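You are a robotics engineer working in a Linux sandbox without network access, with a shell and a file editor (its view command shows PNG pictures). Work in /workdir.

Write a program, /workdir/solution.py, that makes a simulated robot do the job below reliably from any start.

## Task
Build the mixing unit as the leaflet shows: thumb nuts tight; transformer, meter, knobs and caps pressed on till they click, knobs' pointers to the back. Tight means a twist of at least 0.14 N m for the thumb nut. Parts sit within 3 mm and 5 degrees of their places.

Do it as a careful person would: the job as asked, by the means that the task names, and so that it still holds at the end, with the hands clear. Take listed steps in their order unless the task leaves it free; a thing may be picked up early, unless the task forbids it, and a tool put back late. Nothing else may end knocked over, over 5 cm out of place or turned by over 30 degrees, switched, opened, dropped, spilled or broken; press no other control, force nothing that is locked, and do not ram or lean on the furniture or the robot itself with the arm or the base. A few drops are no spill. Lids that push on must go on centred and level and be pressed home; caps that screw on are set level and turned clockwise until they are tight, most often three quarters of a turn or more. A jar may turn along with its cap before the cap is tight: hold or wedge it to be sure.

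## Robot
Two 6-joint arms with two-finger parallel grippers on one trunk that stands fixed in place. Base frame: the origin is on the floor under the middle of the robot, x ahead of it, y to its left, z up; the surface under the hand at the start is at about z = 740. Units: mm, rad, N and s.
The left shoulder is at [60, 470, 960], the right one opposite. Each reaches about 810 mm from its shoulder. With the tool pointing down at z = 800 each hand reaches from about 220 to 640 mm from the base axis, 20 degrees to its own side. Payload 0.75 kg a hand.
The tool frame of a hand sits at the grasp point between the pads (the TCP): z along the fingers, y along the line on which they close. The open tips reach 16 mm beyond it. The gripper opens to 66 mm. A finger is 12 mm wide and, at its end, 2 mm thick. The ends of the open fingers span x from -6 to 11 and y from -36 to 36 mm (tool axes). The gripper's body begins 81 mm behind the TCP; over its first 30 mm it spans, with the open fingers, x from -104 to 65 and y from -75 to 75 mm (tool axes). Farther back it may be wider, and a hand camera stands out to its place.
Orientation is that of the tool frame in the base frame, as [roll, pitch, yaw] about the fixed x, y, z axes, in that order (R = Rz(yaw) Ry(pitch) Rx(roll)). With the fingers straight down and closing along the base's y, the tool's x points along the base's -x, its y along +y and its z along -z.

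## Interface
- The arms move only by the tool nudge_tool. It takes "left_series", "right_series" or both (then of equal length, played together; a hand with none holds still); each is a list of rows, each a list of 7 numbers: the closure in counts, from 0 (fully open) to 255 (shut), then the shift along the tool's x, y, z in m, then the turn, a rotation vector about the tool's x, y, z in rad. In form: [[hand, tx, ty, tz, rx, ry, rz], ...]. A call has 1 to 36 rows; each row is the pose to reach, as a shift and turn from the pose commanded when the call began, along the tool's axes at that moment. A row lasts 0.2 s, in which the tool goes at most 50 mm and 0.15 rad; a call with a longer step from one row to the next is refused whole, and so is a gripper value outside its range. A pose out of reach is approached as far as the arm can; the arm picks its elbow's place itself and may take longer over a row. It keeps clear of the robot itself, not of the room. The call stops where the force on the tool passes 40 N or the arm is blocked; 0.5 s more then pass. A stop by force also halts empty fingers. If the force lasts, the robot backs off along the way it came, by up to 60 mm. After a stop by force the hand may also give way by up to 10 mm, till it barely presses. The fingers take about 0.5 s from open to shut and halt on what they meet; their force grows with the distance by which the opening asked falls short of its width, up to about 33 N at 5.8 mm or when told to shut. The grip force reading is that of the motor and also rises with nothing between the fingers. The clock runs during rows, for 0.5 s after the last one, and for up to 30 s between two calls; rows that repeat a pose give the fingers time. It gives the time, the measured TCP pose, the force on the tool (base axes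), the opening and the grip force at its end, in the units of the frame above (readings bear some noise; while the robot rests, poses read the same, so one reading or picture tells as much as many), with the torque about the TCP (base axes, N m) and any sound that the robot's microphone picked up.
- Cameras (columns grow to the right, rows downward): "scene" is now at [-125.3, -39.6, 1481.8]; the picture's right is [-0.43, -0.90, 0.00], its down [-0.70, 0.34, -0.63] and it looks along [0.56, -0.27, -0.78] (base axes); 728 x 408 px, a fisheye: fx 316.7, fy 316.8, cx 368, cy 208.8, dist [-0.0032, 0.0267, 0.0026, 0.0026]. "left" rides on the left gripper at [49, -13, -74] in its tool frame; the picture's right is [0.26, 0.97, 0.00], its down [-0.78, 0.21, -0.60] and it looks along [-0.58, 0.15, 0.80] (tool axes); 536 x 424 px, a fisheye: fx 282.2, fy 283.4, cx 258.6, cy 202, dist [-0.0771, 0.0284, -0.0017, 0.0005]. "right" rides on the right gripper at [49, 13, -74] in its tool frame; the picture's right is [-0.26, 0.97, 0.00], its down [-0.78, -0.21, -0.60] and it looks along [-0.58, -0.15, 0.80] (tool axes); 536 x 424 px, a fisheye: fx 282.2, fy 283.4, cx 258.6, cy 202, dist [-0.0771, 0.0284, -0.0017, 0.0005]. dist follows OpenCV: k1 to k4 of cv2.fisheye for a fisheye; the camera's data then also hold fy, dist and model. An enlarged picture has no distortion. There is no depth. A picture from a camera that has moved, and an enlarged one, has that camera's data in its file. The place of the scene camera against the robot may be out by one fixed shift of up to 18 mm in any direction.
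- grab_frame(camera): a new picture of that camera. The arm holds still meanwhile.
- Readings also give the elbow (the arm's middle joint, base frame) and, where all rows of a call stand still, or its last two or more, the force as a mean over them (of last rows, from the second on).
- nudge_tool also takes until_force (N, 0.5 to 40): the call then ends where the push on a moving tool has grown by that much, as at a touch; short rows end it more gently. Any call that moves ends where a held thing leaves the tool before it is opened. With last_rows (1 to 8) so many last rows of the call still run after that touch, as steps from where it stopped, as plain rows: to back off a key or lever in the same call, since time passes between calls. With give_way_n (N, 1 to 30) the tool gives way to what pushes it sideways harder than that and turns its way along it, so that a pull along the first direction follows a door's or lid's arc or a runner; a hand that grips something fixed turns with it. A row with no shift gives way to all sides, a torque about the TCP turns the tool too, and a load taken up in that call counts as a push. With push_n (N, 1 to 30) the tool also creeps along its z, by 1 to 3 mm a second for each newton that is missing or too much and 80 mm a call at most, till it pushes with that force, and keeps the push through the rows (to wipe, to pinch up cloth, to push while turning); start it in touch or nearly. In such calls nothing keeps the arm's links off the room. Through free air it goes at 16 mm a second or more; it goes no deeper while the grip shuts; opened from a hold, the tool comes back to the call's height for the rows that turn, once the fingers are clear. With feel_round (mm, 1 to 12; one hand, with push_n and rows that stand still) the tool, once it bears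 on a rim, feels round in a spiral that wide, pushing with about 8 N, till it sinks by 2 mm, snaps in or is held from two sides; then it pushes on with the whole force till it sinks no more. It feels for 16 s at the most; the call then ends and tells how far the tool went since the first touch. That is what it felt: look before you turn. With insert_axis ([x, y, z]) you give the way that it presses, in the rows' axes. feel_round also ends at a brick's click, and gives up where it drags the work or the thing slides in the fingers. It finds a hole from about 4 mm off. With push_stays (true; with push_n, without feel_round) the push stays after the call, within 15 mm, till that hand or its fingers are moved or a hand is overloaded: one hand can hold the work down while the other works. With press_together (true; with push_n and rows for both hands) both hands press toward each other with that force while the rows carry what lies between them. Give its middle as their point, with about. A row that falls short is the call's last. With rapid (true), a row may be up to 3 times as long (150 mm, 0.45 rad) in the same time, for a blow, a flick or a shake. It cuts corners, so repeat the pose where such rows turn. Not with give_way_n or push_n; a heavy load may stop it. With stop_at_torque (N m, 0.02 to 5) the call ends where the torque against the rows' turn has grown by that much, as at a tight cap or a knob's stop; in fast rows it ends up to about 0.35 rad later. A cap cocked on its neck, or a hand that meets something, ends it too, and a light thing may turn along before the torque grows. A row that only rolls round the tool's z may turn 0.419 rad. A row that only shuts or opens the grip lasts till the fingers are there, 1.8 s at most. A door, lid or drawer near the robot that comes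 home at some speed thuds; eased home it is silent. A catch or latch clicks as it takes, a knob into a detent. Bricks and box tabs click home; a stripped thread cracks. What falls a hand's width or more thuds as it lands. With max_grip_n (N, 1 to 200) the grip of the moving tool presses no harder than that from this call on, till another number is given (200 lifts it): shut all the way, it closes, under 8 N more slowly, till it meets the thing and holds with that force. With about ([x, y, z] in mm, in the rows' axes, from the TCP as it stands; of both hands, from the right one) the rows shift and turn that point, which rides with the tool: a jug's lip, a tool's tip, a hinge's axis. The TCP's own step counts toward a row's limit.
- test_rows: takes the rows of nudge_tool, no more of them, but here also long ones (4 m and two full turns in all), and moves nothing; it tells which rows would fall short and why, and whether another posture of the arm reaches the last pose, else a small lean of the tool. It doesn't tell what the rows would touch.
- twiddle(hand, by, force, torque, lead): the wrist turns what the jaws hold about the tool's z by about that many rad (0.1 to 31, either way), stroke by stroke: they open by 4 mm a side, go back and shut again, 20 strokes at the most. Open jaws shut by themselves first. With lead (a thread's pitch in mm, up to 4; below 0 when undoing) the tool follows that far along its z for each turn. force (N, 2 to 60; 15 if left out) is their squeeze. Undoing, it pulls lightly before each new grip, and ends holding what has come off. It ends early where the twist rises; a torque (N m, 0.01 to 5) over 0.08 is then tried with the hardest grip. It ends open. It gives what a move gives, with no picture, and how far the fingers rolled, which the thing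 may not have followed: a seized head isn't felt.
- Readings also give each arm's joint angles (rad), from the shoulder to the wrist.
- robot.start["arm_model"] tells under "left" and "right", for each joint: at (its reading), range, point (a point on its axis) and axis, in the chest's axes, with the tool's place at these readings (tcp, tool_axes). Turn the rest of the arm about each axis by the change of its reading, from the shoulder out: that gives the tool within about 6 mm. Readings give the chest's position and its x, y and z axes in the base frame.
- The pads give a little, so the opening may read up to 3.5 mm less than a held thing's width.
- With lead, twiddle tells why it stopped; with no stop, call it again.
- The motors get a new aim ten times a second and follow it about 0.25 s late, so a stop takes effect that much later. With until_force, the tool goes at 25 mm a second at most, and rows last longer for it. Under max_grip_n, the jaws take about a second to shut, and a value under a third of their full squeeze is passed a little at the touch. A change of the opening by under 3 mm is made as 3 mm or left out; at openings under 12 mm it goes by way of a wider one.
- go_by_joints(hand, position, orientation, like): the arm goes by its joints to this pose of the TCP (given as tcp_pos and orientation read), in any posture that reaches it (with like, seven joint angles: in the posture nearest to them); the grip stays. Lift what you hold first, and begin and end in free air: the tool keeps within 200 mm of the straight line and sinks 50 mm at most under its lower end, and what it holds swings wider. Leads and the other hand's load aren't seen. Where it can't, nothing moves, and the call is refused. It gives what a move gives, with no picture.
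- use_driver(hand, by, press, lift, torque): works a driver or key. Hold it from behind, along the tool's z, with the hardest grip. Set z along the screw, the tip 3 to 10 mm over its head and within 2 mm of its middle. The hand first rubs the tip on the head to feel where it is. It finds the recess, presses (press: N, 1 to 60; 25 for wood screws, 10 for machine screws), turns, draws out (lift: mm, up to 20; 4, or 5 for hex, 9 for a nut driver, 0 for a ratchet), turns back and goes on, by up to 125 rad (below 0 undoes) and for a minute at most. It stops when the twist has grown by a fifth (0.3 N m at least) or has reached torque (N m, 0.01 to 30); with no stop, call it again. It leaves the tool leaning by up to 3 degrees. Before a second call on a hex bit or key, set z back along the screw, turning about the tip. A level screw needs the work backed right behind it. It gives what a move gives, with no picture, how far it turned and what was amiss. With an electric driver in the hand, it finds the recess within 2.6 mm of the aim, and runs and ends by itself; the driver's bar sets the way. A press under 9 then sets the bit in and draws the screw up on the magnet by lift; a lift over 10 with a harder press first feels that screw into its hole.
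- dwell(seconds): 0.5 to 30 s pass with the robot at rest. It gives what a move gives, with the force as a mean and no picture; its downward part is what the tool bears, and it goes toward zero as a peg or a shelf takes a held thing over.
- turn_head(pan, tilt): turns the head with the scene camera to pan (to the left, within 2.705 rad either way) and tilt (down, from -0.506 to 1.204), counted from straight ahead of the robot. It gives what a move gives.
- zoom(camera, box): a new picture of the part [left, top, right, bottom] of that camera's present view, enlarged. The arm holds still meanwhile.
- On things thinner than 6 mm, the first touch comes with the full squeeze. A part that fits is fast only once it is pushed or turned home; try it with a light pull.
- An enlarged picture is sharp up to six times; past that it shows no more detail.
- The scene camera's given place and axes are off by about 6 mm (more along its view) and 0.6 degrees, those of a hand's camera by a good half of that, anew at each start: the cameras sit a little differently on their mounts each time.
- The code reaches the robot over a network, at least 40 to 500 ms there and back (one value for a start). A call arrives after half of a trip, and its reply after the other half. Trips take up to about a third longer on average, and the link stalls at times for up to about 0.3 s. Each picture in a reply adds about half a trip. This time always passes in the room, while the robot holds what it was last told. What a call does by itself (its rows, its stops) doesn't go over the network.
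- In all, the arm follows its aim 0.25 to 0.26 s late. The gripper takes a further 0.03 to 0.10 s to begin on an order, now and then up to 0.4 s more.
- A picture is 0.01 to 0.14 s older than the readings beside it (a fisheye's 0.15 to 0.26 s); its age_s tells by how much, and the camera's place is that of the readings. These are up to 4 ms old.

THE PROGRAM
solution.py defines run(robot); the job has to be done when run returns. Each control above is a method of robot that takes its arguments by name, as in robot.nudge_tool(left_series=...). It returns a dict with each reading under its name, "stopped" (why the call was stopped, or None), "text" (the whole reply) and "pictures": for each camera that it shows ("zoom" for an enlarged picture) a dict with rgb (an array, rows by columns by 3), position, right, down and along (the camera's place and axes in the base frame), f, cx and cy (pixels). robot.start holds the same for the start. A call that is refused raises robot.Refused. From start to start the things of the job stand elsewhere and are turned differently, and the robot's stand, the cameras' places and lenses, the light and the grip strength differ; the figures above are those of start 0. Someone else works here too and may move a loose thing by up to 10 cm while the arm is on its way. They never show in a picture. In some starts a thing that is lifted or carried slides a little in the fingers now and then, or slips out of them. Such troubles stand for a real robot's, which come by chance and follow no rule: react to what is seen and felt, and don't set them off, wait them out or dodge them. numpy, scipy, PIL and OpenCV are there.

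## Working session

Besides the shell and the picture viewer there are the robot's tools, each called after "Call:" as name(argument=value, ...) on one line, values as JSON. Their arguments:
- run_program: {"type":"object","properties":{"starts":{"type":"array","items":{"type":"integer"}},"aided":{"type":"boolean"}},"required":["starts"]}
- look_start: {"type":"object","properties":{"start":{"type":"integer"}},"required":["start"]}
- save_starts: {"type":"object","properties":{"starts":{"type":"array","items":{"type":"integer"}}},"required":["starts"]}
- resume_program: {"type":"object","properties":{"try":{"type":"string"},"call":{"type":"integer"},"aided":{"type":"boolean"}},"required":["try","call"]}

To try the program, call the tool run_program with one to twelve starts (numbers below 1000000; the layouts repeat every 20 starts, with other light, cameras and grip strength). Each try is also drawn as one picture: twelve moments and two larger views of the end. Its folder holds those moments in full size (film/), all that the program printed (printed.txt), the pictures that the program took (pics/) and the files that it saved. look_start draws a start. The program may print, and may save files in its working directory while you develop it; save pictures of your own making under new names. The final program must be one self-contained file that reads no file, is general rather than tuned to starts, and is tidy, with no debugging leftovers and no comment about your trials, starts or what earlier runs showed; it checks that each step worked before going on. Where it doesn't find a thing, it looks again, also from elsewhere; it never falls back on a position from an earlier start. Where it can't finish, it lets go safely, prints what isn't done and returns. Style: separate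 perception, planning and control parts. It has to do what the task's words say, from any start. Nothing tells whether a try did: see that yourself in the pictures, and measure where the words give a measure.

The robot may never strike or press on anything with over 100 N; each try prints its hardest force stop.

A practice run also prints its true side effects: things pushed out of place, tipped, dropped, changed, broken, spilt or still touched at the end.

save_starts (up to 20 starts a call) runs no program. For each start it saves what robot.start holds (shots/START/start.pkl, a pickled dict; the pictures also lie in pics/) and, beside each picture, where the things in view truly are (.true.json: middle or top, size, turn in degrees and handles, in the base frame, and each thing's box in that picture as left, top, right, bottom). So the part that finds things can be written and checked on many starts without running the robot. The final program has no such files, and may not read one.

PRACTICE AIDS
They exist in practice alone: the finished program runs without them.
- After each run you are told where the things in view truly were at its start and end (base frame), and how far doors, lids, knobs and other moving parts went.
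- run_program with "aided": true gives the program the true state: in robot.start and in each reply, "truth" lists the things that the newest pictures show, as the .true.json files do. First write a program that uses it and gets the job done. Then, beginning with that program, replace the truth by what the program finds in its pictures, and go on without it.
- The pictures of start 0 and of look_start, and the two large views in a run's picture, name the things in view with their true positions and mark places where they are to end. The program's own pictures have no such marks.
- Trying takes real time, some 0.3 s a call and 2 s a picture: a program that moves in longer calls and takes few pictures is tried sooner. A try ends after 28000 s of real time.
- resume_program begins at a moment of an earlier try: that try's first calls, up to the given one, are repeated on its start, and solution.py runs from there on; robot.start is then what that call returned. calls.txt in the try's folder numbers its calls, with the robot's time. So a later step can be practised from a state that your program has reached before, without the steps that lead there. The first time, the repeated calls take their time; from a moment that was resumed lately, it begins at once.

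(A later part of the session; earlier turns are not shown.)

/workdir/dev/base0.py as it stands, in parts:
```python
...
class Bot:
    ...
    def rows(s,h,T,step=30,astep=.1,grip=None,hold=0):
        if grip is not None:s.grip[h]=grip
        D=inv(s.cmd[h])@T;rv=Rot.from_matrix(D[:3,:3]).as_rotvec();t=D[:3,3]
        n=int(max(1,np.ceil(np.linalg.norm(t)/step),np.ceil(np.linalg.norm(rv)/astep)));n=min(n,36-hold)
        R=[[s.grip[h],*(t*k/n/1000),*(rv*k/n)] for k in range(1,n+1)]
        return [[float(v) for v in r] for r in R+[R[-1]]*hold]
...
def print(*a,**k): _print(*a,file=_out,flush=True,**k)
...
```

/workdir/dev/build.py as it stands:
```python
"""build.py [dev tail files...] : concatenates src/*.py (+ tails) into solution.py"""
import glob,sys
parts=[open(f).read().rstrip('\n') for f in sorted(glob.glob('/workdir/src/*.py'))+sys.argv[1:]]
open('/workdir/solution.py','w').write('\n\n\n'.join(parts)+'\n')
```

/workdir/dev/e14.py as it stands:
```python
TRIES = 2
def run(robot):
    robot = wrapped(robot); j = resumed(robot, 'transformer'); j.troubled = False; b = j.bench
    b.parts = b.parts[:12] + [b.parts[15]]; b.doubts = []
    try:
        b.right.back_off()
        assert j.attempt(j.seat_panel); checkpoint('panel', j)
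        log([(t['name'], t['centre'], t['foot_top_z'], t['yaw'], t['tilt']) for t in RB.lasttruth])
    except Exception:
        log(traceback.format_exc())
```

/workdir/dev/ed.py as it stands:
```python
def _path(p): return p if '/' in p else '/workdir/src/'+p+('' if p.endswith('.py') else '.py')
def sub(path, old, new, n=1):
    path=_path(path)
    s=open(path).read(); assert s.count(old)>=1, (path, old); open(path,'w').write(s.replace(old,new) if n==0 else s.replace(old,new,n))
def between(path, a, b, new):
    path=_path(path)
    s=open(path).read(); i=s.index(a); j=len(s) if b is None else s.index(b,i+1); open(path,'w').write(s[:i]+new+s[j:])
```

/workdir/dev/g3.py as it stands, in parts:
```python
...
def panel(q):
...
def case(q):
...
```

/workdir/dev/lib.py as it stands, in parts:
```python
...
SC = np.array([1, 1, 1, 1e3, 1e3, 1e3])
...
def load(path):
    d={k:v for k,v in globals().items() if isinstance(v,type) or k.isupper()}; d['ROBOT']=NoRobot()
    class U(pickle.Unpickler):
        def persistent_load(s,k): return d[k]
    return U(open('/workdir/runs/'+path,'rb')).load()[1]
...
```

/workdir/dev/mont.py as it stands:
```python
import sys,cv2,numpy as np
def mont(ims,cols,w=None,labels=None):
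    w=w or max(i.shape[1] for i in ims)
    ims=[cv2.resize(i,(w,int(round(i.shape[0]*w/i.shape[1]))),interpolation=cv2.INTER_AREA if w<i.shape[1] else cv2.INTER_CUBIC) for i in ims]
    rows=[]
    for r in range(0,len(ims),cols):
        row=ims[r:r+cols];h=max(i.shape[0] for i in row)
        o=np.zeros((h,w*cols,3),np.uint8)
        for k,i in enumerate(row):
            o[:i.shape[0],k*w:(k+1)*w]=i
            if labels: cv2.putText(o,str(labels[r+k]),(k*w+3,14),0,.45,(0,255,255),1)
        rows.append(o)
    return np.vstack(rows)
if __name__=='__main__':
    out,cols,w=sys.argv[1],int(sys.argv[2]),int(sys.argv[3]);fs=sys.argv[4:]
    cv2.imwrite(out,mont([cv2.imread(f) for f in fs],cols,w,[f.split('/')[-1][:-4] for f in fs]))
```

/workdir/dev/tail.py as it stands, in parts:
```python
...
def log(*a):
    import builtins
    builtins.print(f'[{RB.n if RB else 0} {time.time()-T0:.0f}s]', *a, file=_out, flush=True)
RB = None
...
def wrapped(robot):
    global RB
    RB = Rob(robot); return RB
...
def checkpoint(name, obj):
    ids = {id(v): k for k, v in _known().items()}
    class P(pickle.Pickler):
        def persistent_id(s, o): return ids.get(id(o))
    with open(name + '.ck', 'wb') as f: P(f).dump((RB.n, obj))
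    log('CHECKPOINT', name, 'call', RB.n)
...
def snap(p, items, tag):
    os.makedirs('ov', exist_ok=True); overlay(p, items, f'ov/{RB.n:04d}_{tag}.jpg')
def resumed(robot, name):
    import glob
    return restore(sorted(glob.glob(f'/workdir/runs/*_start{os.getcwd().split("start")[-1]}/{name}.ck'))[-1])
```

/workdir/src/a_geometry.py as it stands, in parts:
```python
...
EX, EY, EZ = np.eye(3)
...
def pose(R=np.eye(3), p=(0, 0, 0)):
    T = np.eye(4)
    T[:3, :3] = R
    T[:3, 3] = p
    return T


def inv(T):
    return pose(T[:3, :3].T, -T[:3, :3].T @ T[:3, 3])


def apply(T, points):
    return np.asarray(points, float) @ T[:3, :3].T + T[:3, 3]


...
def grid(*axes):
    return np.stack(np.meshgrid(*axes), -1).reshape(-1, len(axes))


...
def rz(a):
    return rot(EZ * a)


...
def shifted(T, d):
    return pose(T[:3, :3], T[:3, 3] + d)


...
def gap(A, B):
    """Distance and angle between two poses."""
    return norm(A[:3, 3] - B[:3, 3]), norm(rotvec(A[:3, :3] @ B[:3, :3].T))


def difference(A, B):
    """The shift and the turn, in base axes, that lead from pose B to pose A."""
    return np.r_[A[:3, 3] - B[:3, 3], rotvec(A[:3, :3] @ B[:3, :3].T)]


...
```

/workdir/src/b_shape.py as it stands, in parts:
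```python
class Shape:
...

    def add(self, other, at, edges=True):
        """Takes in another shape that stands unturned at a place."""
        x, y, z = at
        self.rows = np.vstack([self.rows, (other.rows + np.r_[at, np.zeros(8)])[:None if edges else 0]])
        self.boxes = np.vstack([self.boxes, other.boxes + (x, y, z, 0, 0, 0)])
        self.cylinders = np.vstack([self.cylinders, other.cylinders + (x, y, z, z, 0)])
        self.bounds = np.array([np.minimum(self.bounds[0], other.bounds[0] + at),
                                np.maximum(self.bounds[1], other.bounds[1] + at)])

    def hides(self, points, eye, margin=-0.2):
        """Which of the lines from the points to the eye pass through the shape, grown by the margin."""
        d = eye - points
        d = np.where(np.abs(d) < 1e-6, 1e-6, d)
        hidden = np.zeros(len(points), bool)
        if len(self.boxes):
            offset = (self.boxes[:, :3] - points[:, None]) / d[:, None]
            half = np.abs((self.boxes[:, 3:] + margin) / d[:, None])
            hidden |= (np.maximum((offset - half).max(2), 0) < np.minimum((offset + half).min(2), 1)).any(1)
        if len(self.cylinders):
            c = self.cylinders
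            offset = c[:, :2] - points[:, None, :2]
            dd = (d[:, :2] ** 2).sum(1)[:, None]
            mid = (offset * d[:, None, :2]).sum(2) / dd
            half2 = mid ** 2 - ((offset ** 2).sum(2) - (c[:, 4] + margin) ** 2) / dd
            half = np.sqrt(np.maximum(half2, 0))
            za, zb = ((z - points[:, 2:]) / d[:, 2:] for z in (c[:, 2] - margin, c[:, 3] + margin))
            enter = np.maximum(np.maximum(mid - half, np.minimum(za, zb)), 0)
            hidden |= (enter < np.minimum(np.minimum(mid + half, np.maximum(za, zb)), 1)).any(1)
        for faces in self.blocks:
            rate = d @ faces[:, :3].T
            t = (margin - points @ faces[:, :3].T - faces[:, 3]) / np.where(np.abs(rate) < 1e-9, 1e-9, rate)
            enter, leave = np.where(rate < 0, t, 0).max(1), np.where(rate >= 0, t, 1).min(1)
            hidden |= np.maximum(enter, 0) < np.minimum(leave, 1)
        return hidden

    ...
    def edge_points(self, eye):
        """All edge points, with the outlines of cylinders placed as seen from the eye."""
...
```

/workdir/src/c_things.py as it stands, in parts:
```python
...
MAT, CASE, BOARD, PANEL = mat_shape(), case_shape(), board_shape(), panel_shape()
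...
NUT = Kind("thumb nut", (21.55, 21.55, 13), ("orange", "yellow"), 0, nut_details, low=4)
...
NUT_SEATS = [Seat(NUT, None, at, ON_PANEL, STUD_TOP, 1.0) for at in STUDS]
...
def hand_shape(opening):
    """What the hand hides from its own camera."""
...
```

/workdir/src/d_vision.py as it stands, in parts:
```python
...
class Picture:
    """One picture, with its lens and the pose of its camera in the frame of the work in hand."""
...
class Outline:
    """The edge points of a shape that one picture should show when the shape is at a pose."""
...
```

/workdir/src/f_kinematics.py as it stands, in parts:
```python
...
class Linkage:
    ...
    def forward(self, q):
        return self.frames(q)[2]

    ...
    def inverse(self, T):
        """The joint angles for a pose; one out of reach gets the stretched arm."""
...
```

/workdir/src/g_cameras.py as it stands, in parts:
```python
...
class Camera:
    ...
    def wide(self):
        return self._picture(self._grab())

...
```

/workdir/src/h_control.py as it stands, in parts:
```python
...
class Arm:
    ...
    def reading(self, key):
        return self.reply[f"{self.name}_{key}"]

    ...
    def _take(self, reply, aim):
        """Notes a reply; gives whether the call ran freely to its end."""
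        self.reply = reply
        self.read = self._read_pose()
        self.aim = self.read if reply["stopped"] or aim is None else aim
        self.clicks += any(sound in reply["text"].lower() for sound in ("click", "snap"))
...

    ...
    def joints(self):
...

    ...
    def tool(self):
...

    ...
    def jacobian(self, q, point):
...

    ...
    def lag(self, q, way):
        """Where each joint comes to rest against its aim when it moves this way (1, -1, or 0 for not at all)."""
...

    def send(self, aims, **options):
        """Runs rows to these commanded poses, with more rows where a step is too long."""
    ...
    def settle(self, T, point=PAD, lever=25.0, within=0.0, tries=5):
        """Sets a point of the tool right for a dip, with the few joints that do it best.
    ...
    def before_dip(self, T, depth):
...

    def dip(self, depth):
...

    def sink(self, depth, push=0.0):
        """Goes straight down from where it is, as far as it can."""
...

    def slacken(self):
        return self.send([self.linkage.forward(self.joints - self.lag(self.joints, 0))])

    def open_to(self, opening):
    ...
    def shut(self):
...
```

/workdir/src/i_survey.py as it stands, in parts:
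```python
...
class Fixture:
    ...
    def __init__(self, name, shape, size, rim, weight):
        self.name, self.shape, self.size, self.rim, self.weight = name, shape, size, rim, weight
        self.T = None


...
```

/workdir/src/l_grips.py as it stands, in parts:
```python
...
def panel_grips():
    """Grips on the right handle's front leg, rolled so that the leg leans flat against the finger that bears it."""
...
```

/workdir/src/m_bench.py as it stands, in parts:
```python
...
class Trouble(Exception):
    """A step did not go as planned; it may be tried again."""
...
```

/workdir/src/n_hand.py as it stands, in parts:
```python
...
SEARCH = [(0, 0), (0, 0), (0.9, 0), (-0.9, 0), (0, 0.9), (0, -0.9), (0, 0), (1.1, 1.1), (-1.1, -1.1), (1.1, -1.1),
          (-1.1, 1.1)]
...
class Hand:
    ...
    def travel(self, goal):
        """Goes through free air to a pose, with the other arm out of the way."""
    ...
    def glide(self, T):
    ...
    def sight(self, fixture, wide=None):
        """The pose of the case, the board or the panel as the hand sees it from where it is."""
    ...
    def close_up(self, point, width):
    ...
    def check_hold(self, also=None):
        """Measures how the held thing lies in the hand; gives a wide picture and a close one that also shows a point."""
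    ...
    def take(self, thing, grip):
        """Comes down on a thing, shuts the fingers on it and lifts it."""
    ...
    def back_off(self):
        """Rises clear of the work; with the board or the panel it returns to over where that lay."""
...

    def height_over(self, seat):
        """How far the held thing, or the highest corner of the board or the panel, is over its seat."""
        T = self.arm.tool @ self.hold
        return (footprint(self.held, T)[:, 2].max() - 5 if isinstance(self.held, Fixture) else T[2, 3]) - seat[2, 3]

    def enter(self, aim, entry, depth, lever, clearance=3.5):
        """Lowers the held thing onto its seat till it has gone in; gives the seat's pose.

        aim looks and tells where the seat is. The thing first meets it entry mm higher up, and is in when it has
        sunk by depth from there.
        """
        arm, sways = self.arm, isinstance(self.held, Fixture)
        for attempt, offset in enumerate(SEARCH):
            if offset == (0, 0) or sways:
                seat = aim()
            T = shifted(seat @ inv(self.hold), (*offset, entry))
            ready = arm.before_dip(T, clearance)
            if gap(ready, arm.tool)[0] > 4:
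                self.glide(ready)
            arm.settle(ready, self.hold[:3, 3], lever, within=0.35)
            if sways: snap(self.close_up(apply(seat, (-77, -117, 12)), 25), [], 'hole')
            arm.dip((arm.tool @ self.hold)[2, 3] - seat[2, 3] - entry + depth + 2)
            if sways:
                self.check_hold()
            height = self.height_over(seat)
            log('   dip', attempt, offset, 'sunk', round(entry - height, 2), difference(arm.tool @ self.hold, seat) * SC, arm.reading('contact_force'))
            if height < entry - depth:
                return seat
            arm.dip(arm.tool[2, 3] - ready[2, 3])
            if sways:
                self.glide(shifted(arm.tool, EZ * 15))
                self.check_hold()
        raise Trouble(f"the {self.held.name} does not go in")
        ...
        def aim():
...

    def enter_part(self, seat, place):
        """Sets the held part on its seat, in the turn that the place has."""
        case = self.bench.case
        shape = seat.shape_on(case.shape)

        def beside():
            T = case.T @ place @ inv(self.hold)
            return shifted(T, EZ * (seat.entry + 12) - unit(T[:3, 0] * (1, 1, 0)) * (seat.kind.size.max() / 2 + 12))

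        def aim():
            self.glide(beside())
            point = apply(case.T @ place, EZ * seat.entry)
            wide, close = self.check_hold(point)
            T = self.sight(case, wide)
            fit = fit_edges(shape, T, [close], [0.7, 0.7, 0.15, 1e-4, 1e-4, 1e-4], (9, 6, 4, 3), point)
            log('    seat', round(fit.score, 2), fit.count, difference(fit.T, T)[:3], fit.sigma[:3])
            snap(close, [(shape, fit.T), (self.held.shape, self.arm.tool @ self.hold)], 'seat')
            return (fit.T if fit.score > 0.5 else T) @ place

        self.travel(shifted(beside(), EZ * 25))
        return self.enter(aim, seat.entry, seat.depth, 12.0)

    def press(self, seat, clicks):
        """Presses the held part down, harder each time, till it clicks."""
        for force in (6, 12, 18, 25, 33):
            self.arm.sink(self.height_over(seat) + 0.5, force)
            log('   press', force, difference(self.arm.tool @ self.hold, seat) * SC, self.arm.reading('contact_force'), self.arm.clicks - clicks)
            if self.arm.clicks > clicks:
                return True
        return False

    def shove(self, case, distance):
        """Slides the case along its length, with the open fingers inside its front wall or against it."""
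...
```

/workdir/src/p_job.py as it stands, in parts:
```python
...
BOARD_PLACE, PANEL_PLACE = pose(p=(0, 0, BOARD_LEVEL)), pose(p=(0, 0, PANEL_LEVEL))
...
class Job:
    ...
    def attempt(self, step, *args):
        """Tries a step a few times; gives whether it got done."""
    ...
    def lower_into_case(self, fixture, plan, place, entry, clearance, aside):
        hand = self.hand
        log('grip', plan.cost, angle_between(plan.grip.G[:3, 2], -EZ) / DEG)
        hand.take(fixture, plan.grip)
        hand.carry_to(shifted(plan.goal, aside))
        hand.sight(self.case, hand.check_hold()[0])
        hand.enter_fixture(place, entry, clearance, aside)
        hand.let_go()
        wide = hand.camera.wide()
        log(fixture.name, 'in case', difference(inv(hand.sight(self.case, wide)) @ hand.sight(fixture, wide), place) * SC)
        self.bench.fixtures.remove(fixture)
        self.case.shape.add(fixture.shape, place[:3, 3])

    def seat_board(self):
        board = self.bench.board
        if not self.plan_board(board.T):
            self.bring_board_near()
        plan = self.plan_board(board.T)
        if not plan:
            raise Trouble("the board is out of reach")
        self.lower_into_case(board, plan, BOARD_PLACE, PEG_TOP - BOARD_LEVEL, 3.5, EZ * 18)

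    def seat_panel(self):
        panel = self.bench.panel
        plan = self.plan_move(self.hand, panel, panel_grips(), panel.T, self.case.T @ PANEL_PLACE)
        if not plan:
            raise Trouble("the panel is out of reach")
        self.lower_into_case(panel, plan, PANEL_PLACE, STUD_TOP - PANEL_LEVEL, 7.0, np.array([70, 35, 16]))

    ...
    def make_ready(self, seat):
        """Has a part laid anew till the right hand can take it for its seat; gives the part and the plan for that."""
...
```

View /tmp/r39.png

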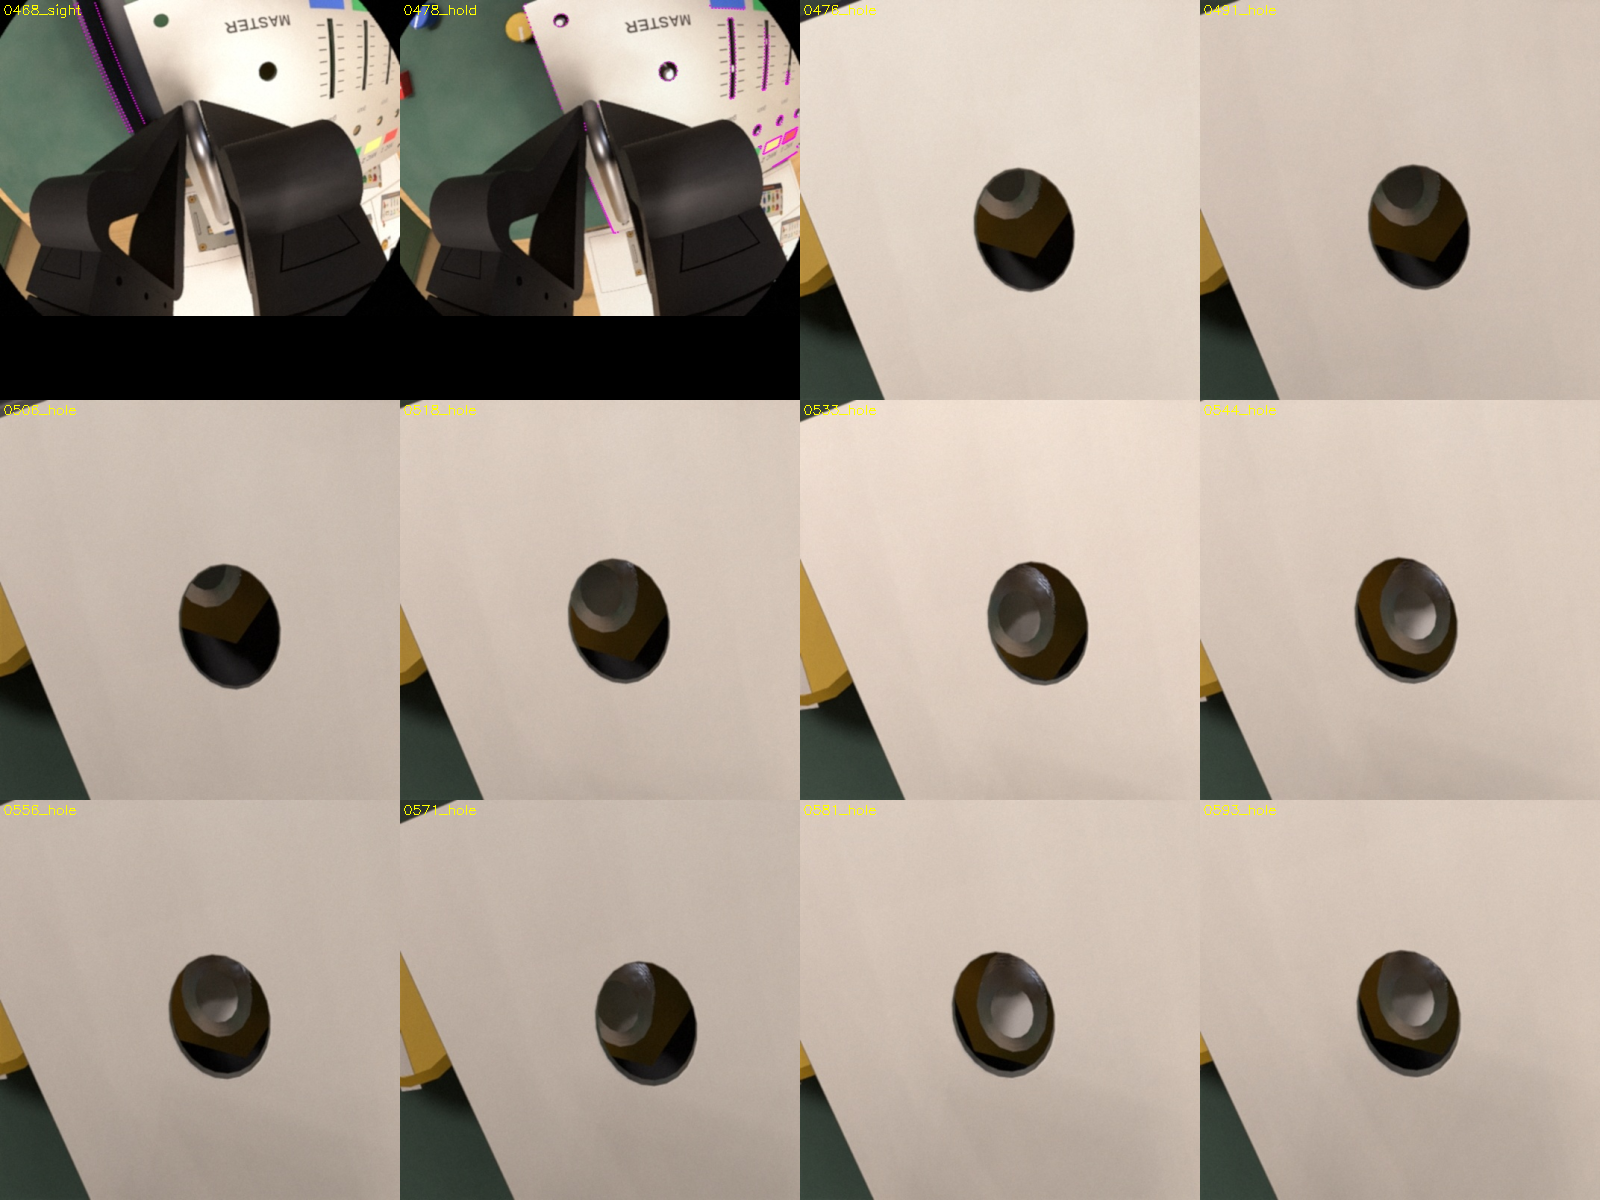

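```bash
cd /workdir; cat > /tmp/t1.py <<'EOF'
import sys; sys.path.insert(0,'/workdir/dev')
from lib import *
j=load('021_start106/transformer.ck'); b=j.bench; h=b.right
g=next(panel_grips()); d=json.load(open('runs/024_start106/pics/'+sorted(f for f in os.listdir('runs/024_start106/pics') if f.endswith('right.json'))[-1])); print(d)
data=dict(rgb=np.zeros((424,536,3),np.uint8),f=282,fy=283,cx=258,cy=202,dist=[-0.0771,0.0284,-0.0017,0.0005],model='fisheye')
for z in (14,28,45):
  for ax in (-30,-10,10,35):
    row=[]
    for ay in (40,60,80,110):
        P=b.case.T@PANEL_PLACE@pose(p=(ax,ay,12+z)); tool=P@g.G
        p=Picture(data,tool@h.camera.mount); p.blockers=[(hand_shape(8),tool,1.0),(PANEL,P,1.5)]
        o=Outline(b.case.shape,b.case.T,p); J=o.jacobian(b.case.T,apply(b.case.T,(0,0,55)))
        H=J.T@(J*o.weights[:,None])+np.diag(1/np.array([6,6,2,.012,.012,.04])**2)
        s=np.sqrt(np.diag(np.linalg.inv(H)))*SC
        row.append(f'{len(o.index):4d} {s[0]:.2f} {s[1]:.2f} {s[2]:.2f} {s[3]:.1f} {s[5]:.1f}')
    print(z,ax,' | '.join(row))
EOF
python3 /tmp/t1.py
```

```text
{'position': [375.6, -500.7, 918.3], 'right': [0.2021, 0.9696, 0.1379], 'down': [0.6346, -0.2369, 0.7357], 'along': [0.746, -0.0613, -0.6632], 'f': 282.2, 'cx': 258.6, 'cy': 202.0, 'fy': 283.4, 'dist': [-0.0771, 0.0284, -0.0017, 0.0005], 'model': 'fisheye', 'age_s': 0.189}
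14 -30  233 0.16 0.16 0.49 4.0 1.4 |  266 0.34 0.31 0.42 4.9 2.9 |  389 0.17 0.11 0.36 3.9 1.7 |  433 0.12 0.13 0.28 2.9 1.3
14 -10  214 0.36 0.28 0.47 4.6 2.9 |  285 0.28 0.18 0.37 3.3 2.4 |  397 0.16 0.11 0.30 2.7 1.5 |  492 0.12 0.10 0.25 2.2 1.2
14 10  236 0.36 0.25 0.42 4.5 2.3 |  299 0.25 0.18 0.37 3.3 2.0 |  414 0.18 0.15 0.30 2.6 1.6 |  548 0.10 0.09 0.23 1.8 1.1
14 35  188 0.70 0.31 0.43 5.3 2.9 |  325 0.29 0.12 0.36 3.0 1.7 |  495 0.15 0.10 0.27 2.4 1.2 |  741 0.08 0.06 0.18 1.6 0.8
28 -30  216 0.21 0.19 0.54 4.4 1.8 |  251 0.38 0.36 0.47 5.3 3.3 |  357 0.19 0.15 0.39 4.0 1.8 |  453 0.15 0.14 0.30 2.9 1.5
28 -10  212 0.39 0.29 0.50 4.8 3.1 |  253 0.36 0.36 0.49 5.4 2.9 |  389 0.21 0.15 0.34 3.0 1.9 |  486 0.13 0.12 0.29 2.3 1.3
28 10  237 0.37 0.27 0.46 4.7 2.3 |  278 0.38 0.35 0.46 5.3 2.5 |  419 0.20 0.16 0.35 2.9 1.7 |  588 0.12 0.10 0.25 2.1 1.1
28 35  200 0.68 0.40 0.55 5.8 2.9 |  339 0.36 0.12 0.42 3.3 2.0 |  561 0.16 0.10 0.28 2.4 1.2 |  813 0.11 0.07 0.20 1.8 0.9
45 -30  184 0.39 0.28 0.76 5.4 3.2 |  241 0.42 0.38 0.55 5.5 3.5 |  349 0.26 0.19 0.45 4.1 2.3 |  439 0.17 0.18 0.37 3.2 1.7
45 -10  188 0.43 0.32 0.74 5.5 3.4 |  254 0.38 0.37 0.53 5.6 3.0 |  375 0.24 0.17 0.41 3.3 2.1 |  452 0.18 0.19 0.37 3.1 1.7
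45 10  206 0.42 0.35 0.84 5.2 2.6 |  282 0.39 0.37 0.53 5.4 2.5 |  429 0.20 0.16 0.40 3.3 1.7 |  590 0.17 0.14 0.31 2.9 1.4
45 35  172 0.77 0.68 1.43 5.8 3.0 |  370 0.35 0.11 0.43 3.2 1.9 |  580 0.17 0.10 0.31 2.5 1.2 |  843 0.16 0.08 0.24 2.0 1.2
```

```bash
cd /workdir; cat > /tmp/ed1.py <<'EOF'
exec(open('/workdir/dev/ed.py').read())
between('n_hand', '    def height_over', '    def enter_part', '''    def height_over(self, seat):
        return (self.arm.tool @ self.hold)[2, 3] - seat[2, 3]

    def dip_into(self, seat, entry, depth, lever, clearance=3.5):
        """Sets the held thing right over a seat, which it meets entry mm higher up, and lowers it by depth from there."""
        arm = self.arm
        ready = arm.before_dip(shifted(seat @ inv(self.hold), EZ * entry), clearance)
        if gap(ready, arm.tool)[0] > 4:
            self.glide(ready)
        arm.settle(ready, self.hold[:3, 3], lever, within=0.35)
        arm.dip(self.height_over(seat) - entry + depth)

    def enter_fixture(self, place, entry, clearance, aside):
        """Lowers the board or the panel into its place in the case, which shows best when it is so far aside."""
        arm, case = self.arm, self.bench.case
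        for offset in SEARCH:
            self.glide(shifted(case.T @ place @ inv(self.hold), aside + EZ * entry))
            seat = self.sight(case, self.check_hold()[0]) @ place
            self.dip_into(shifted(seat, (*offset, 0)), entry, 4.5, 110.0, clearance)
            self.check_hold()
            log('   dip', offset, difference(arm.tool @ self.hold, seat) * SC, arm.reading('contact_force'))
            if self.height_over(seat) < entry - 2.3:
                arm.sink(self.height_over(seat) + 1, 3)
                self.check_hold()
                log('   sunk', difference(arm.tool @ self.hold, seat) * SC)
                if apply(arm.tool @ self.hold, self.held.corners)[:, 2].max() - seat[2, 3] < 0.6 * entry:
                    return
            self.glide(shifted(arm.tool, EZ * (entry + 15 - self.height_over(seat))))
            self.check_hold()
        raise Trouble(f"the {self.held.name} does not go in")

''')
between('n_hand', '''        self.travel(shifted(beside(), EZ * 25))''', '    def press', '''        self.travel(shifted(beside(), EZ * 25))
        for offset in SEARCH:
            if offset == (0, 0):
                T = aim()
            self.dip_into(shifted(T, (*offset, 0)), seat.entry, seat.depth + 2, 12.0)
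            sunk = seat.entry - self.height_over(T)
            log('   dip', offset, 'sunk', round(sunk, 2), difference(self.arm.tool @ self.hold, T) * SC, self.arm.reading('contact_force'))
            if sunk > seat.depth:
                return T
            self.arm.dip(-sunk - 3.5)
        raise Trouble(f"the {self.held.name} does not go in")

''')
sub('i_survey', '''        self.T = None
''', '''        self.corners = grid([-size[0] / 2, size[0] / 2], [-size[1] / 2, size[1] / 2], [0])
        self.T = None
''')
sub('p_job', 'np.array([70, 35, 16])', 'np.array([15, 90, 16])')
sub('/workdir/dev/e14.py', 'b.doubts = []', 'b.doubts = []; b.panel.corners = grid([-90, 90], [-130, 130], [0])')
sub('/workdir/dev/e14.py', 'TRIES = 2', 'TRIES = 1; SEARCH = SEARCH[:5]')
EOF
python3 /tmp/ed1.py; python3 dev/build.py dev/tail.py dev/e14.py
cat > dev/o <<'EOF'
#!/bin/bash
# o [pattern-to-drop] : filtered log of the newest run
cut -c1-${W:-220} $(ls -d /workdir/runs/*/ | tail -1)out.txt | grep -v -E "settle${1:+|$1}" | tail -${N:-80}
EOF
chmod +x dev/o
```

```text
(no output)
```

Call:
resume_program(try="021_start106", call=450, aided=true)

```text
start 106: the program ran to its end; ended at 631 s after 30 calls; force stops 0; side effects: none; picture: runs/025_start106/film.png
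truly, at the start (base frame, mm): circuit board middle [534.0, -43.0, 771.0], turned -90.0 degrees; mixing unit panel middle [529.0, -648.0, 766.0], turned -90.0 degrees; copper transformer middle [296.0, -14.0, 760.0], turned 95.0 degrees; level meter middle [445.0, 99.0, 758.0], turned -153.0 degrees; gain knob middle [270.0, -790.0, 750.0], turned 113.0 degrees; fader cap middle [379.0, -658.0, 755.0], turned -107.0 degrees; thumb nut middle [424.0, -54.0, 754.0], turned 115.0 degrees; gain knob middle [389.0, -533.0, 756.0], turned -98.0 degrees; fader cap middle [404.0, -776.0, 755.0], turned 10.0 degrees; thumb nut middle [510.0, 103.0, 750.0], turned 178.0 degrees; gain knob middle [303.0, -677.0, 756.0], turned 69.0 degrees; fader cap middle [384.0, -727.0, 755.0], turned -124.0 degrees; thumb nut middle [372.0, -57.0, 754.0], turned -65.0 degrees; gain knob middle [340.0, -604.0, 756.0], turned -128.0 degrees; fader cap middle [294.0, -544.0, 755.0], turned 129.0 degrees; thumb nut middle [381.0, 52.0, 754.0], turned 46.0 degrees
truly, at the end (base frame, mm): circuit board middle [467.0, -387.0, 783.0], turned -88.0 degrees; mixing unit panel middle [467.0, -387.0, 809.0], turned -88.0 degrees; copper transformer middle [524.0, -359.0, 774.0], turned 36.0 degrees; level meter middle [498.0, -460.0, 779.0], turned -88.0 degrees; fader cap middle [379.0, -658.0, 755.0], turned -107.0 degrees; thumb nut middle [424.0, -54.0, 754.0], turned 115.0 degrees; gain knob middle [389.0, -533.0, 756.0], turned -98.0 degrees; fader cap middle [404.0, -776.0, 755.0], turned 10.0 degrees; thumb nut middle [510.0, 103.0, 750.0], turned 178.0 degrees; gain knob middle [303.0, -677.0, 756.0], turned 69.0 degrees; fader cap middle [384.0, -727.0, 755.0], turned -124.0 degrees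; thumb nut middle [372.0, -57.0, 754.0], turned -65.0 degrees; gain knob middle [340.0, -604.0, 756.0], turned -128.0 degrees; fader cap middle [294.0, -544.0, 755.0], turned 129.0 degrees; thumb nut middle [381.0, 52.0, 754.0], turned 46.0 degrees; master knob middle [386.0, -176.0, 756.0], turned 62.0 degrees
Trouble: the case is not where it was.
```

```bash
cd /workdir; dev/o
```

```text
[451 1s] grip 0.0832197923379289 5.672282172948948
[456 4s]     sight panel 0.98 454 [ 1.22 -1.33 -0.31  2.81  2.76  7.6 ]
[458 6s]     at grip [-0.55  0.53 -0.99  4.41  4.57  0.61]
[461 10s]     hold 0.93 [  0.01  -0.56  -0.5   19.33  24.8  -10.46] 8.3
[463 12s]     hold 0.95 [-0.06  0.01  0.05  0.33 -0.01 -0.66] 8.3
[465 17s]     hold 0.95 [ 0.21 -0.11 -0.18  0.56  3.17  1.49] 8.3
[465 17s]     sight case 0.84 477 [-0.31 -0.18  0.49 -1.15  3.03  0.56]
[467 19s]     hold 0.96 [-0.07  0.01  0.01  0.08  0.25 -0.48] 8.3
[467 20s]     sight case 0.86 457 [ 0.12  0.04  0.15 -1.59  2.09  0.86]
[475 29s]     hold 0.95 [-0.07  0.16 -0.34  5.15 -0.45  3.37] 8.3
[475 29s]    dip (0, 0) [-0.51 -0.    7.2  -1.62  8.24 -7.88] [1.6, 0.1, -4.8]
[477 35s]     hold 0.92 [  0.05   0.     0.1   -0.06 -15.31   6.85] 8.3
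[477 35s]    sunk [ 0.03 -0.03 -0.23 -0.64 -7.98 -8.1 ]
[480 38s]     sight case 0.3 991 [-3.01 -1.94  2.57 31.63  6.29 -6.41]
[480 38s]     sight case 0.27 1002 [ -3.69   9.12   4.53 -25.45   7.3  -14.75]
[480 38s] TROUBLE the case is not where it was
[480 38s] Traceback (most recent call last):
  File "solution.py", line 2485, in run
    assert j.attempt(j.seat_panel); checkpoint('panel', j)
           ~~~~~~~~~^^^^^^^^^^^^^^
AssertionError
```

```bash
cd /workdir; cat > /tmp/ed1.py <<'EOF'
exec(open('/workdir/dev/ed.py').read())
sub('b_shape', '''    def hides(self''', '''    def drop_covered_edges(self):
        eyes = np.array([(0, 0, 1), (1, 1, 1), (1, -1, 1), (-1, 1, 1), (-1, -1, 1)]) * 1e3
        self.rows = self.rows[~np.all([self.hides(self.edge_points(eye), eye) for eye in eyes], 0)]

    def hides(self''')
sub('b_shape', '''    def add(self, other, at, edges=True):''', '''    def add(self, other, at):''')
sub('b_shape', '''(other.rows + np.r_[at, np.zeros(8)])[:None if edges else 0]])''', '''other.rows + np.r_[at, np.zeros(8)]])''')
between('p_job', '''        wide = hand.camera.wide()
        log(fixture.name''', '    def seat_board', '''        self.bench.fixtures.remove(fixture)
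        self.case.shape.add(fixture.shape, place[:3, 3])
        self.case.shape.drop_covered_edges()

''')
sub('h_control', '''    def slacken(self):
        return self.send([self.linkage.forward(self.joints - self.lag(self.joints, 0))])
''', '''    def twiddle(self, by, **how):
        """Turns what is between the fingers, stroke by stroke; gives the robot's account of it."""
        self._take(self.robot.twiddle(hand=self.name, by=by, **how), None)
        return self.reply["text"]
''')
EOF
python3 /tmp/ed1.py; grep -n "slacken\|edges=False" src/*.py
cat > dev/e14.py <<'EOF'
TRIES = 2
def tr(*names): return [(t['name'], t['centre'], t['foot_top_z'], t['yaw'], t['tilt']) for t in RB.lasttruth if any(n in t['name'] for n in names)]
def run(robot):
    robot = wrapped(robot); j = resumed(robot, 'transformer'); j.troubled = False; b = j.bench
    b.parts = b.parts[:12] + [b.parts[15]]; b.doubts = []; b.panel.corners = grid([-90, 90], [-130, 130], [0])
    try:
        b.right.back_off()
        assert j.attempt(j.seat_panel); b.right.sight(b.case); checkpoint('panel', j)
        log(tr('panel'))
        seat = NUT_SEATS[1]; hand = b.right
        part, plan = j.make_ready(seat)
        hand.take(part, plan.grip)
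        T = hand.enter_part(seat, inv(j.case.T) @ plan.goal)
        j.T = T; checkpoint('nutin', j)
        hand.check_hold(); log(tr('nut'))
        hand.arm.sink(4, 3); log('sunk', difference(hand.arm.tool @ hand.hold, T) * SC)
        hand.check_hold(); log(tr('nut'))
        for k in range(3):
            log('q', hand.arm.joints)
            hand.arm.twiddle(6.28, lead=0.8, torque=0.2); log('q', hand.arm.joints, hand.arm.opening, difference(hand.arm.tool @ hand.hold, T) * SC)
            snap(hand.close_up(T[:3, 3], 70), [], 'tw'); log(tr('nut'))
    except Exception:
        log(traceback.format_exc())
EOF
python3 dev/build.py dev/tail.py dev/e14.py
```

```text
(no output)
```

Call:
resume_program(try="021_start106", call=450, aided=true)

```text
start 106: the program ran to its end; ended at 763 s after 67 calls; force stops 0; side effects: none; picture: runs/026_start106/film.png
truly, at the start (base frame, mm): circuit board middle [534.0, -43.0, 771.0], turned -90.0 degrees; mixing unit panel middle [529.0, -648.0, 766.0], turned -90.0 degrees; copper transformer middle [296.0, -14.0, 760.0], turned 95.0 degrees; level meter middle [445.0, 99.0, 758.0], turned -153.0 degrees; gain knob middle [270.0, -790.0, 750.0], turned 113.0 degrees; fader cap middle [379.0, -658.0, 755.0], turned -107.0 degrees; thumb nut middle [424.0, -54.0, 754.0], turned 115.0 degrees; gain knob middle [389.0, -533.0, 756.0], turned -98.0 degrees; fader cap middle [404.0, -776.0, 755.0], turned 10.0 degrees; thumb nut middle [510.0, 103.0, 750.0], turned 178.0 degrees; gain knob middle [303.0, -677.0, 756.0], turned 69.0 degrees; fader cap middle [384.0, -727.0, 755.0], turned -124.0 degrees; thumb nut middle [372.0, -57.0, 754.0], turned -65.0 degrees; gain knob middle [340.0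, -604.0, 756.0], turned -128.0 degrees; fader cap middle [294.0, -544.0, 755.0], turned 129.0 degrees; thumb nut middle [381.0, 52.0, 754.0], turned 46.0 degrees
truly, at the end (base frame, mm): circuit board middle [464.0, -386.0, 783.0], turned -89.0 degrees; mixing unit panel middle [464.0, -386.0, 809.0], turned -89.0 degrees; copper transformer middle [521.0, -359.0, 774.0], turned 34.0 degrees; level meter middle [493.0, -460.0, 779.0], turned -89.0 degrees; fader cap middle [379.0, -658.0, 755.0], turned -107.0 degrees; thumb nut middle [424.0, -54.0, 754.0], turned 115.0 degrees; gain knob middle [389.0, -533.0, 756.0], turned -98.0 degrees; fader cap middle [404.0, -776.0, 755.0], turned 10.0 degrees; thumb nut middle [510.0, 103.0, 750.0], turned 178.0 degrees; gain knob middle [303.0, -677.0, 756.0], turned 69.0 degrees; fader cap middle [384.0, -727.0, 755.0], turned -124.0 degrees; thumb nut middle [388.0, -505.0, 803.0], turned -153.0 degrees; gain knob middle [340.0, -604.0, 756.0], turned -128.0 degrees; fader cap middle [294.0, -544.0, 755.0], turned 129.0 degrees; thumb nut middle [381.0, 52.0, 754.0], turned 46.0 degrees; master knob middle [386.0, -176.0, 756.0], turned 62.0 degrees
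truly, parts that move: teal mailer front wall turns from 90 (shut) to 0 (open) degrees: 0 at the start, 0 to 0 on the way, 0 at the end
```

```bash
cd /workdir; W=420 dev/o
```

```text
[451 1s] grip 0.0832197923379289 5.672282172948948
[456 4s]     sight panel 0.98 459 [ 0.81 -0.71 -1.75  4.18  4.83  7.95]
[460 6s]     at grip [ 0.65 -0.79  2.23 -2.49 -0.6   2.05]
[463 10s]     hold 0.92 [ -0.26  -0.71  -1.92  21.47  32.98 -11.44] 8.3
[465 13s]     hold 0.95 [-0.02 -0.05  0.19 -0.97  0.23 -0.19] 8.3
[467 18s]     hold 0.96 [ 0.17 -0.06 -0.29  1.87  2.21  0.72] 8.3
[467 18s]     sight case 0.85 505 [-0.78  0.47  0.11 -2.23  1.35  2.98]
[469 20s]     hold 0.96 [-0.07  0.01 -0.02  0.35  0.28 -0.62] 8.3
[469 20s]     sight case 0.86 487 [ 0.6  -0.28  0.36 -1.66  2.28 -2.37]
[473 25s]     hold 0.95 [-0.12  0.07 -0.14  2.67  0.52  1.06] 8.3
[473 25s]    dip (0, 0) [-1.17  0.14  7.82 -2.06  8.44  0.98] [-0.4, 0.5, -3.8]
[475 32s]     hold 0.91 [  0.14   0.1   -0.17   3.62 -17.34  11.79] 8.3
[475 32s]    sunk [ 0.5  -0.22 -0.5  -2.23 -9.64 -3.89]
[478 35s]     sight case 0.84 751 [ 0.08 -0.15 -0.02  0.69 -1.43 -2.26]
[478 35s] CHECKPOINT panel call 478
[478 35s] [('mixing unit panel', [468.0, -387.0, 809.0], [790.0, 828.0], -88.0, 0)]
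[484 40s]     view right ('thumb nut', 0.88, array([378.8, -55.9, 756.4]), 0, 73, 119)
[489 43s]     track 0.87 [ 0.24  0.23 -0.05 -9.29 -8.04 32.14]
[491 45s]     at grip [ 0.05 -0.24  1.03 -2.09  0.86  1.99]
[495 49s]     hold 0.96 [  0.16  -0.04   0.01  -1.25 -10.45   0.01] 20.2
[500 54s]     hold 0.92 [-0.07 -0.03  0.19 -0.41 -7.26  0.01] 20.2
[500 54s]     sight case 0.8 574 [ 0.39  0.07 -0.25  1.52  1.69 -0.44]
[500 54s]     seat 0.96 38 [ 0.13 -0.61  0.02] [0.08 0.06 0.15]
[503 59s]    dip (0, 0) sunk 2.5 [-0.85  0.15  7.    0.51  5.08  1.29] [2.1, -0.4, -0.9]
[503 59s] CHECKPOINT nutin call 503
[505 60s]     hold 0.95 [-0.13  0.02  0.05 -5.58 -7.03 -0.05] 20.0
[505 60s] [('thumb nut', [424.0, -54.0, 754.0], [748.0, 761.0], 115.0, 0), ('thumb nut', [510.0, 103.0, 750.0], [736.0, 765.0], 178.0, 90), ('thumb nut', [395.0, -508.0, 808.0], [801.0, 814.0], -120.0, 0), ('thumb nut', [381.0, 52.0, 754.0], [748.0, 761.0], 46.0, 0)]
[506 66s] sunk [-0.3   0.16  4.71  1.43 -5.87 -7.87]
[508 68s]     hold 0.93 [ 0.09  0.12 -0.02 -1.44  3.61 -0.05] 19.8
[508 68s] [('thumb nut', [424.0, -54.0, 754.0], [748.0, 761.0], 115.0, 0), ('thumb nut', [510.0, 103.0, 750.0], [736.0, 765.0], 178.0, 90), ('thumb nut', [395.0, -508.0, 806.0], [799.0, 812.0], -117.0, 0), ('thumb nut', [381.0, 52.0, 754.0], [748.0, 761.0], 46.0, 0)]
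[508 68s] q [-0.11  0.24  2.14 -0.02  0.75 -0.12]
[509 113s]    >> twiddle fingers rolled: 6.283 | strokes: 5
[509 113s] q [-0.11  0.24  2.17 -0.01  0.71 -0.15] 31.7 [-5.84  1.73 -2.67  6.99 -6.57 19.9 ]
[511 115s] [('thumb nut', [424.0, -54.0, 754.0], [748.0, 761.0], 115.0, 0), ('thumb nut', [510.0, 103.0, 750.0], [736.0, 765.0], 178.0, 90), ('thumb nut', [392.0, -506.0, 805.0], [798.0, 811.0], -155.0, 0), ('thumb nut', [381.0, 52.0, 754.0], [748.0, 761.0], 46.0, 0)]
[511 115s] q [-0.11  0.24  2.17 -0.02  0.71 -0.14]
[512 152s]    >> twiddle fingers rolled: 6.283 | strokes: 4
[512 152s] q [-0.1   0.24  2.18 -0.01  0.69 -0.17] 31.7 [ -6.54   4.03  -5.21   8.11 -12.8   47.78]
[514 153s] [('thumb nut', [424.0, -54.0, 754.0], [748.0, 761.0], 115.0, 0), ('thumb nut', [510.0, 103.0, 750.0], [736.0, 765.0], 178.0, 90), ('thumb nut', [388.0, -504.0, 804.0], [798.0, 811.0], -154.0, 0), ('thumb nut', [381.0, 52.0, 754.0], [748.0, 761.0], 46.0, 0)]
[514 153s] q [-0.1   0.24  2.18 -0.01  0.69 -0.17]
[515 207s]    >> twiddle fingers rolled: 6.283 | strokes: 4
[515 207s] q [-0.1   0.23  2.2  -0.02  0.68 -0.18] 65.5 [ -9.47   2.3   -5.26   5.82 -17.1   57.66]
[517 209s] [('thumb nut', [424.0, -54.0, 754.0], [748.0, 761.0], 115.0, 0), ('thumb nut', [510.0, 103.0, 750.0], [736.0, 765.0], 178.0, 90), ('thumb nut', [388.0, -505.0, 803.0], [797.0, 810.0], -153.0, 0), ('thumb nut', [381.0, 52.0, 754.0], [748.0, 761.0], 46.0, 0)]
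```

```bash
cd /workdir; cat > /tmp/ed1.py <<'EOF'
exec(open('/workdir/dev/ed.py').read())
between('h_control', '    def twiddle', '    def open_to', '''    def roll(self, angle, step=0.41, **options):
        """Turns the hand about its own axis, with the last joint alone."""
        rows = [[self.closure, 0, 0, 0, 0, 0, float(a)] for a in np.linspace(0, angle, int(abs(angle) / step) + 2)[1:]]
        return self._take(self.robot.nudge_tool(**{f"{self.name}_series": rows}, **options), self.aim @ pose(rz(angle)))

''')
EOF
python3 /tmp/ed1.py
cat > dev/e15.py <<'EOF'
def tr(*names): return [(t['name'], t['centre'], t['foot_top_z'], t['yaw'], t['tilt']) for t in RB.lasttruth if any(n in t['name'] for n in names) and t['centre'][2] > 785]
def run(robot):
    robot = wrapped(robot); j = resumed(robot, 'nutin'); b = j.bench; hand = b.right; arm = hand.arm; T = j.T
    def st(tag):
        log(tag, 'lag', (arm.joints - arm.linkage.inverse(arm.aim)) * 1e3, 'q6', round(arm.joints[5], 2), 'tq', arm.reading('torque'), 'F', arm.reading('contact_force'), arm.opening, (arm.tool @ hand.hold)[:3, 3] - T[:3, 3], 't', arm.reply['t'])
    try:
        log(arm.calibration.errors[18:] * SC, hand.hold[:3, 3])
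        arm.sink(4, 3); st('sunk')
        for k in range(11):
            free = arm.roll(2.7 - arm.joints[5], stop_at_torque=0.15); st('turned')
            if not free:
                checkpoint('tight', j)
                for _ in range(8):
                    arm.roll(0.015); st('more')
                for _ in range(6):
                    arm.roll(0.05); st('more')
                break
            arm.open_to(31)
            arm.roll(-2.7 - arm.joints[5]); st('back')
            snap(hand.close_up(T[:3, 3], 70), [(NUT.shape, arm.tool @ hand.hold)], 'tw'); log(tr('nut', 'panel'))
            arm.shut()
        arm.open_to(31); snap(hand.close_up(T[:3, 3], 70), [], 'tw'); log(tr('nut', 'panel'))
    except Exception:
        log(traceback.format_exc())
EOF
python3 dev/build.py dev/tail.py dev/e15.py
```

```text
(no output)
```

Call:
resume_program(try="026_start106", call=503, aided=true)

```text
start 106: the program ran to its end; ended at 712 s after 48 calls; force stops 0; side effects: mx nut2 is still touched; picture: runs/027_start106/film.png
truly, at the start (base frame, mm): circuit board middle [534.0, -43.0, 771.0], turned -90.0 degrees; mixing unit panel middle [529.0, -648.0, 766.0], turned -90.0 degrees; copper transformer middle [296.0, -14.0, 760.0], turned 95.0 degrees; level meter middle [445.0, 99.0, 758.0], turned -153.0 degrees; gain knob middle [270.0, -790.0, 750.0], turned 113.0 degrees; fader cap middle [379.0, -658.0, 755.0], turned -107.0 degrees; thumb nut middle [424.0, -54.0, 754.0], turned 115.0 degrees; gain knob middle [389.0, -533.0, 756.0], turned -98.0 degrees; fader cap middle [404.0, -776.0, 755.0], turned 10.0 degrees; thumb nut middle [510.0, 103.0, 750.0], turned 178.0 degrees; gain knob middle [303.0, -677.0, 756.0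], turned 69.0 degrees; fader cap middle [384.0, -727.0, 755.0], turned -124.0 degrees; thumb nut middle [372.0, -57.0, 754.0], turned -65.0 degrees; gain knob middle [340.0, -604.0, 756.0], turned -128.0 degrees; fader cap middle [294.0, -544.0, 755.0], turned 129.0 degrees; thumb nut middle [381.0, 52.0, 754.0], turned 46.0 degrees
truly, at the end (base frame, mm): circuit board middle [464.0, -386.0, 783.0], turned -89.0 degrees; mixing unit panel middle [465.0, -386.0, 809.0], turned -90.0 degrees; copper transformer middle [522.0, -359.0, 774.0], turned 34.0 degrees; level meter middle [493.0, -460.0, 779.0], turned -89.0 degrees; fader cap middle [379.0, -658.0, 755.0], turned -107.0 degrees; thumb nut middle [424.0, -54.0, 754.0], turned 115.0 degrees; gain knob middle [389.0, -533.0, 756.0], turned -98.0 degrees; fader cap middle [404.0, -776.0, 755.0], turned 10.0 degrees; thumb nut middle [510.0, 103.0, 750.0], turned 178.0 degrees; gain knob middle [303.0, -677.0, 756.0], turned 69.0 degrees; fader cap middle [384.0, -727.0, 755.0], turned -124.0 degrees; thumb nut middle [388.0, -503.0, 803.0], turned -127.0 degrees; gain knob middle [340.0, -604.0, 756.0], turned -128.0 degrees; fader cap middle [294.0, -544.0, 755.0], turned 129.0 degrees; thumb nut middle [381.0, 52.0, 754.0], turned 46.0 degrees; master knob middle [386.0, -176.0, 756.0], turned 62.0 degrees
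truly, parts that move: teal mailer front wall turns from 90 (shut) to 0 (open) degrees: 0 at the start, 0 to 0 on the way, 0 at the end
```

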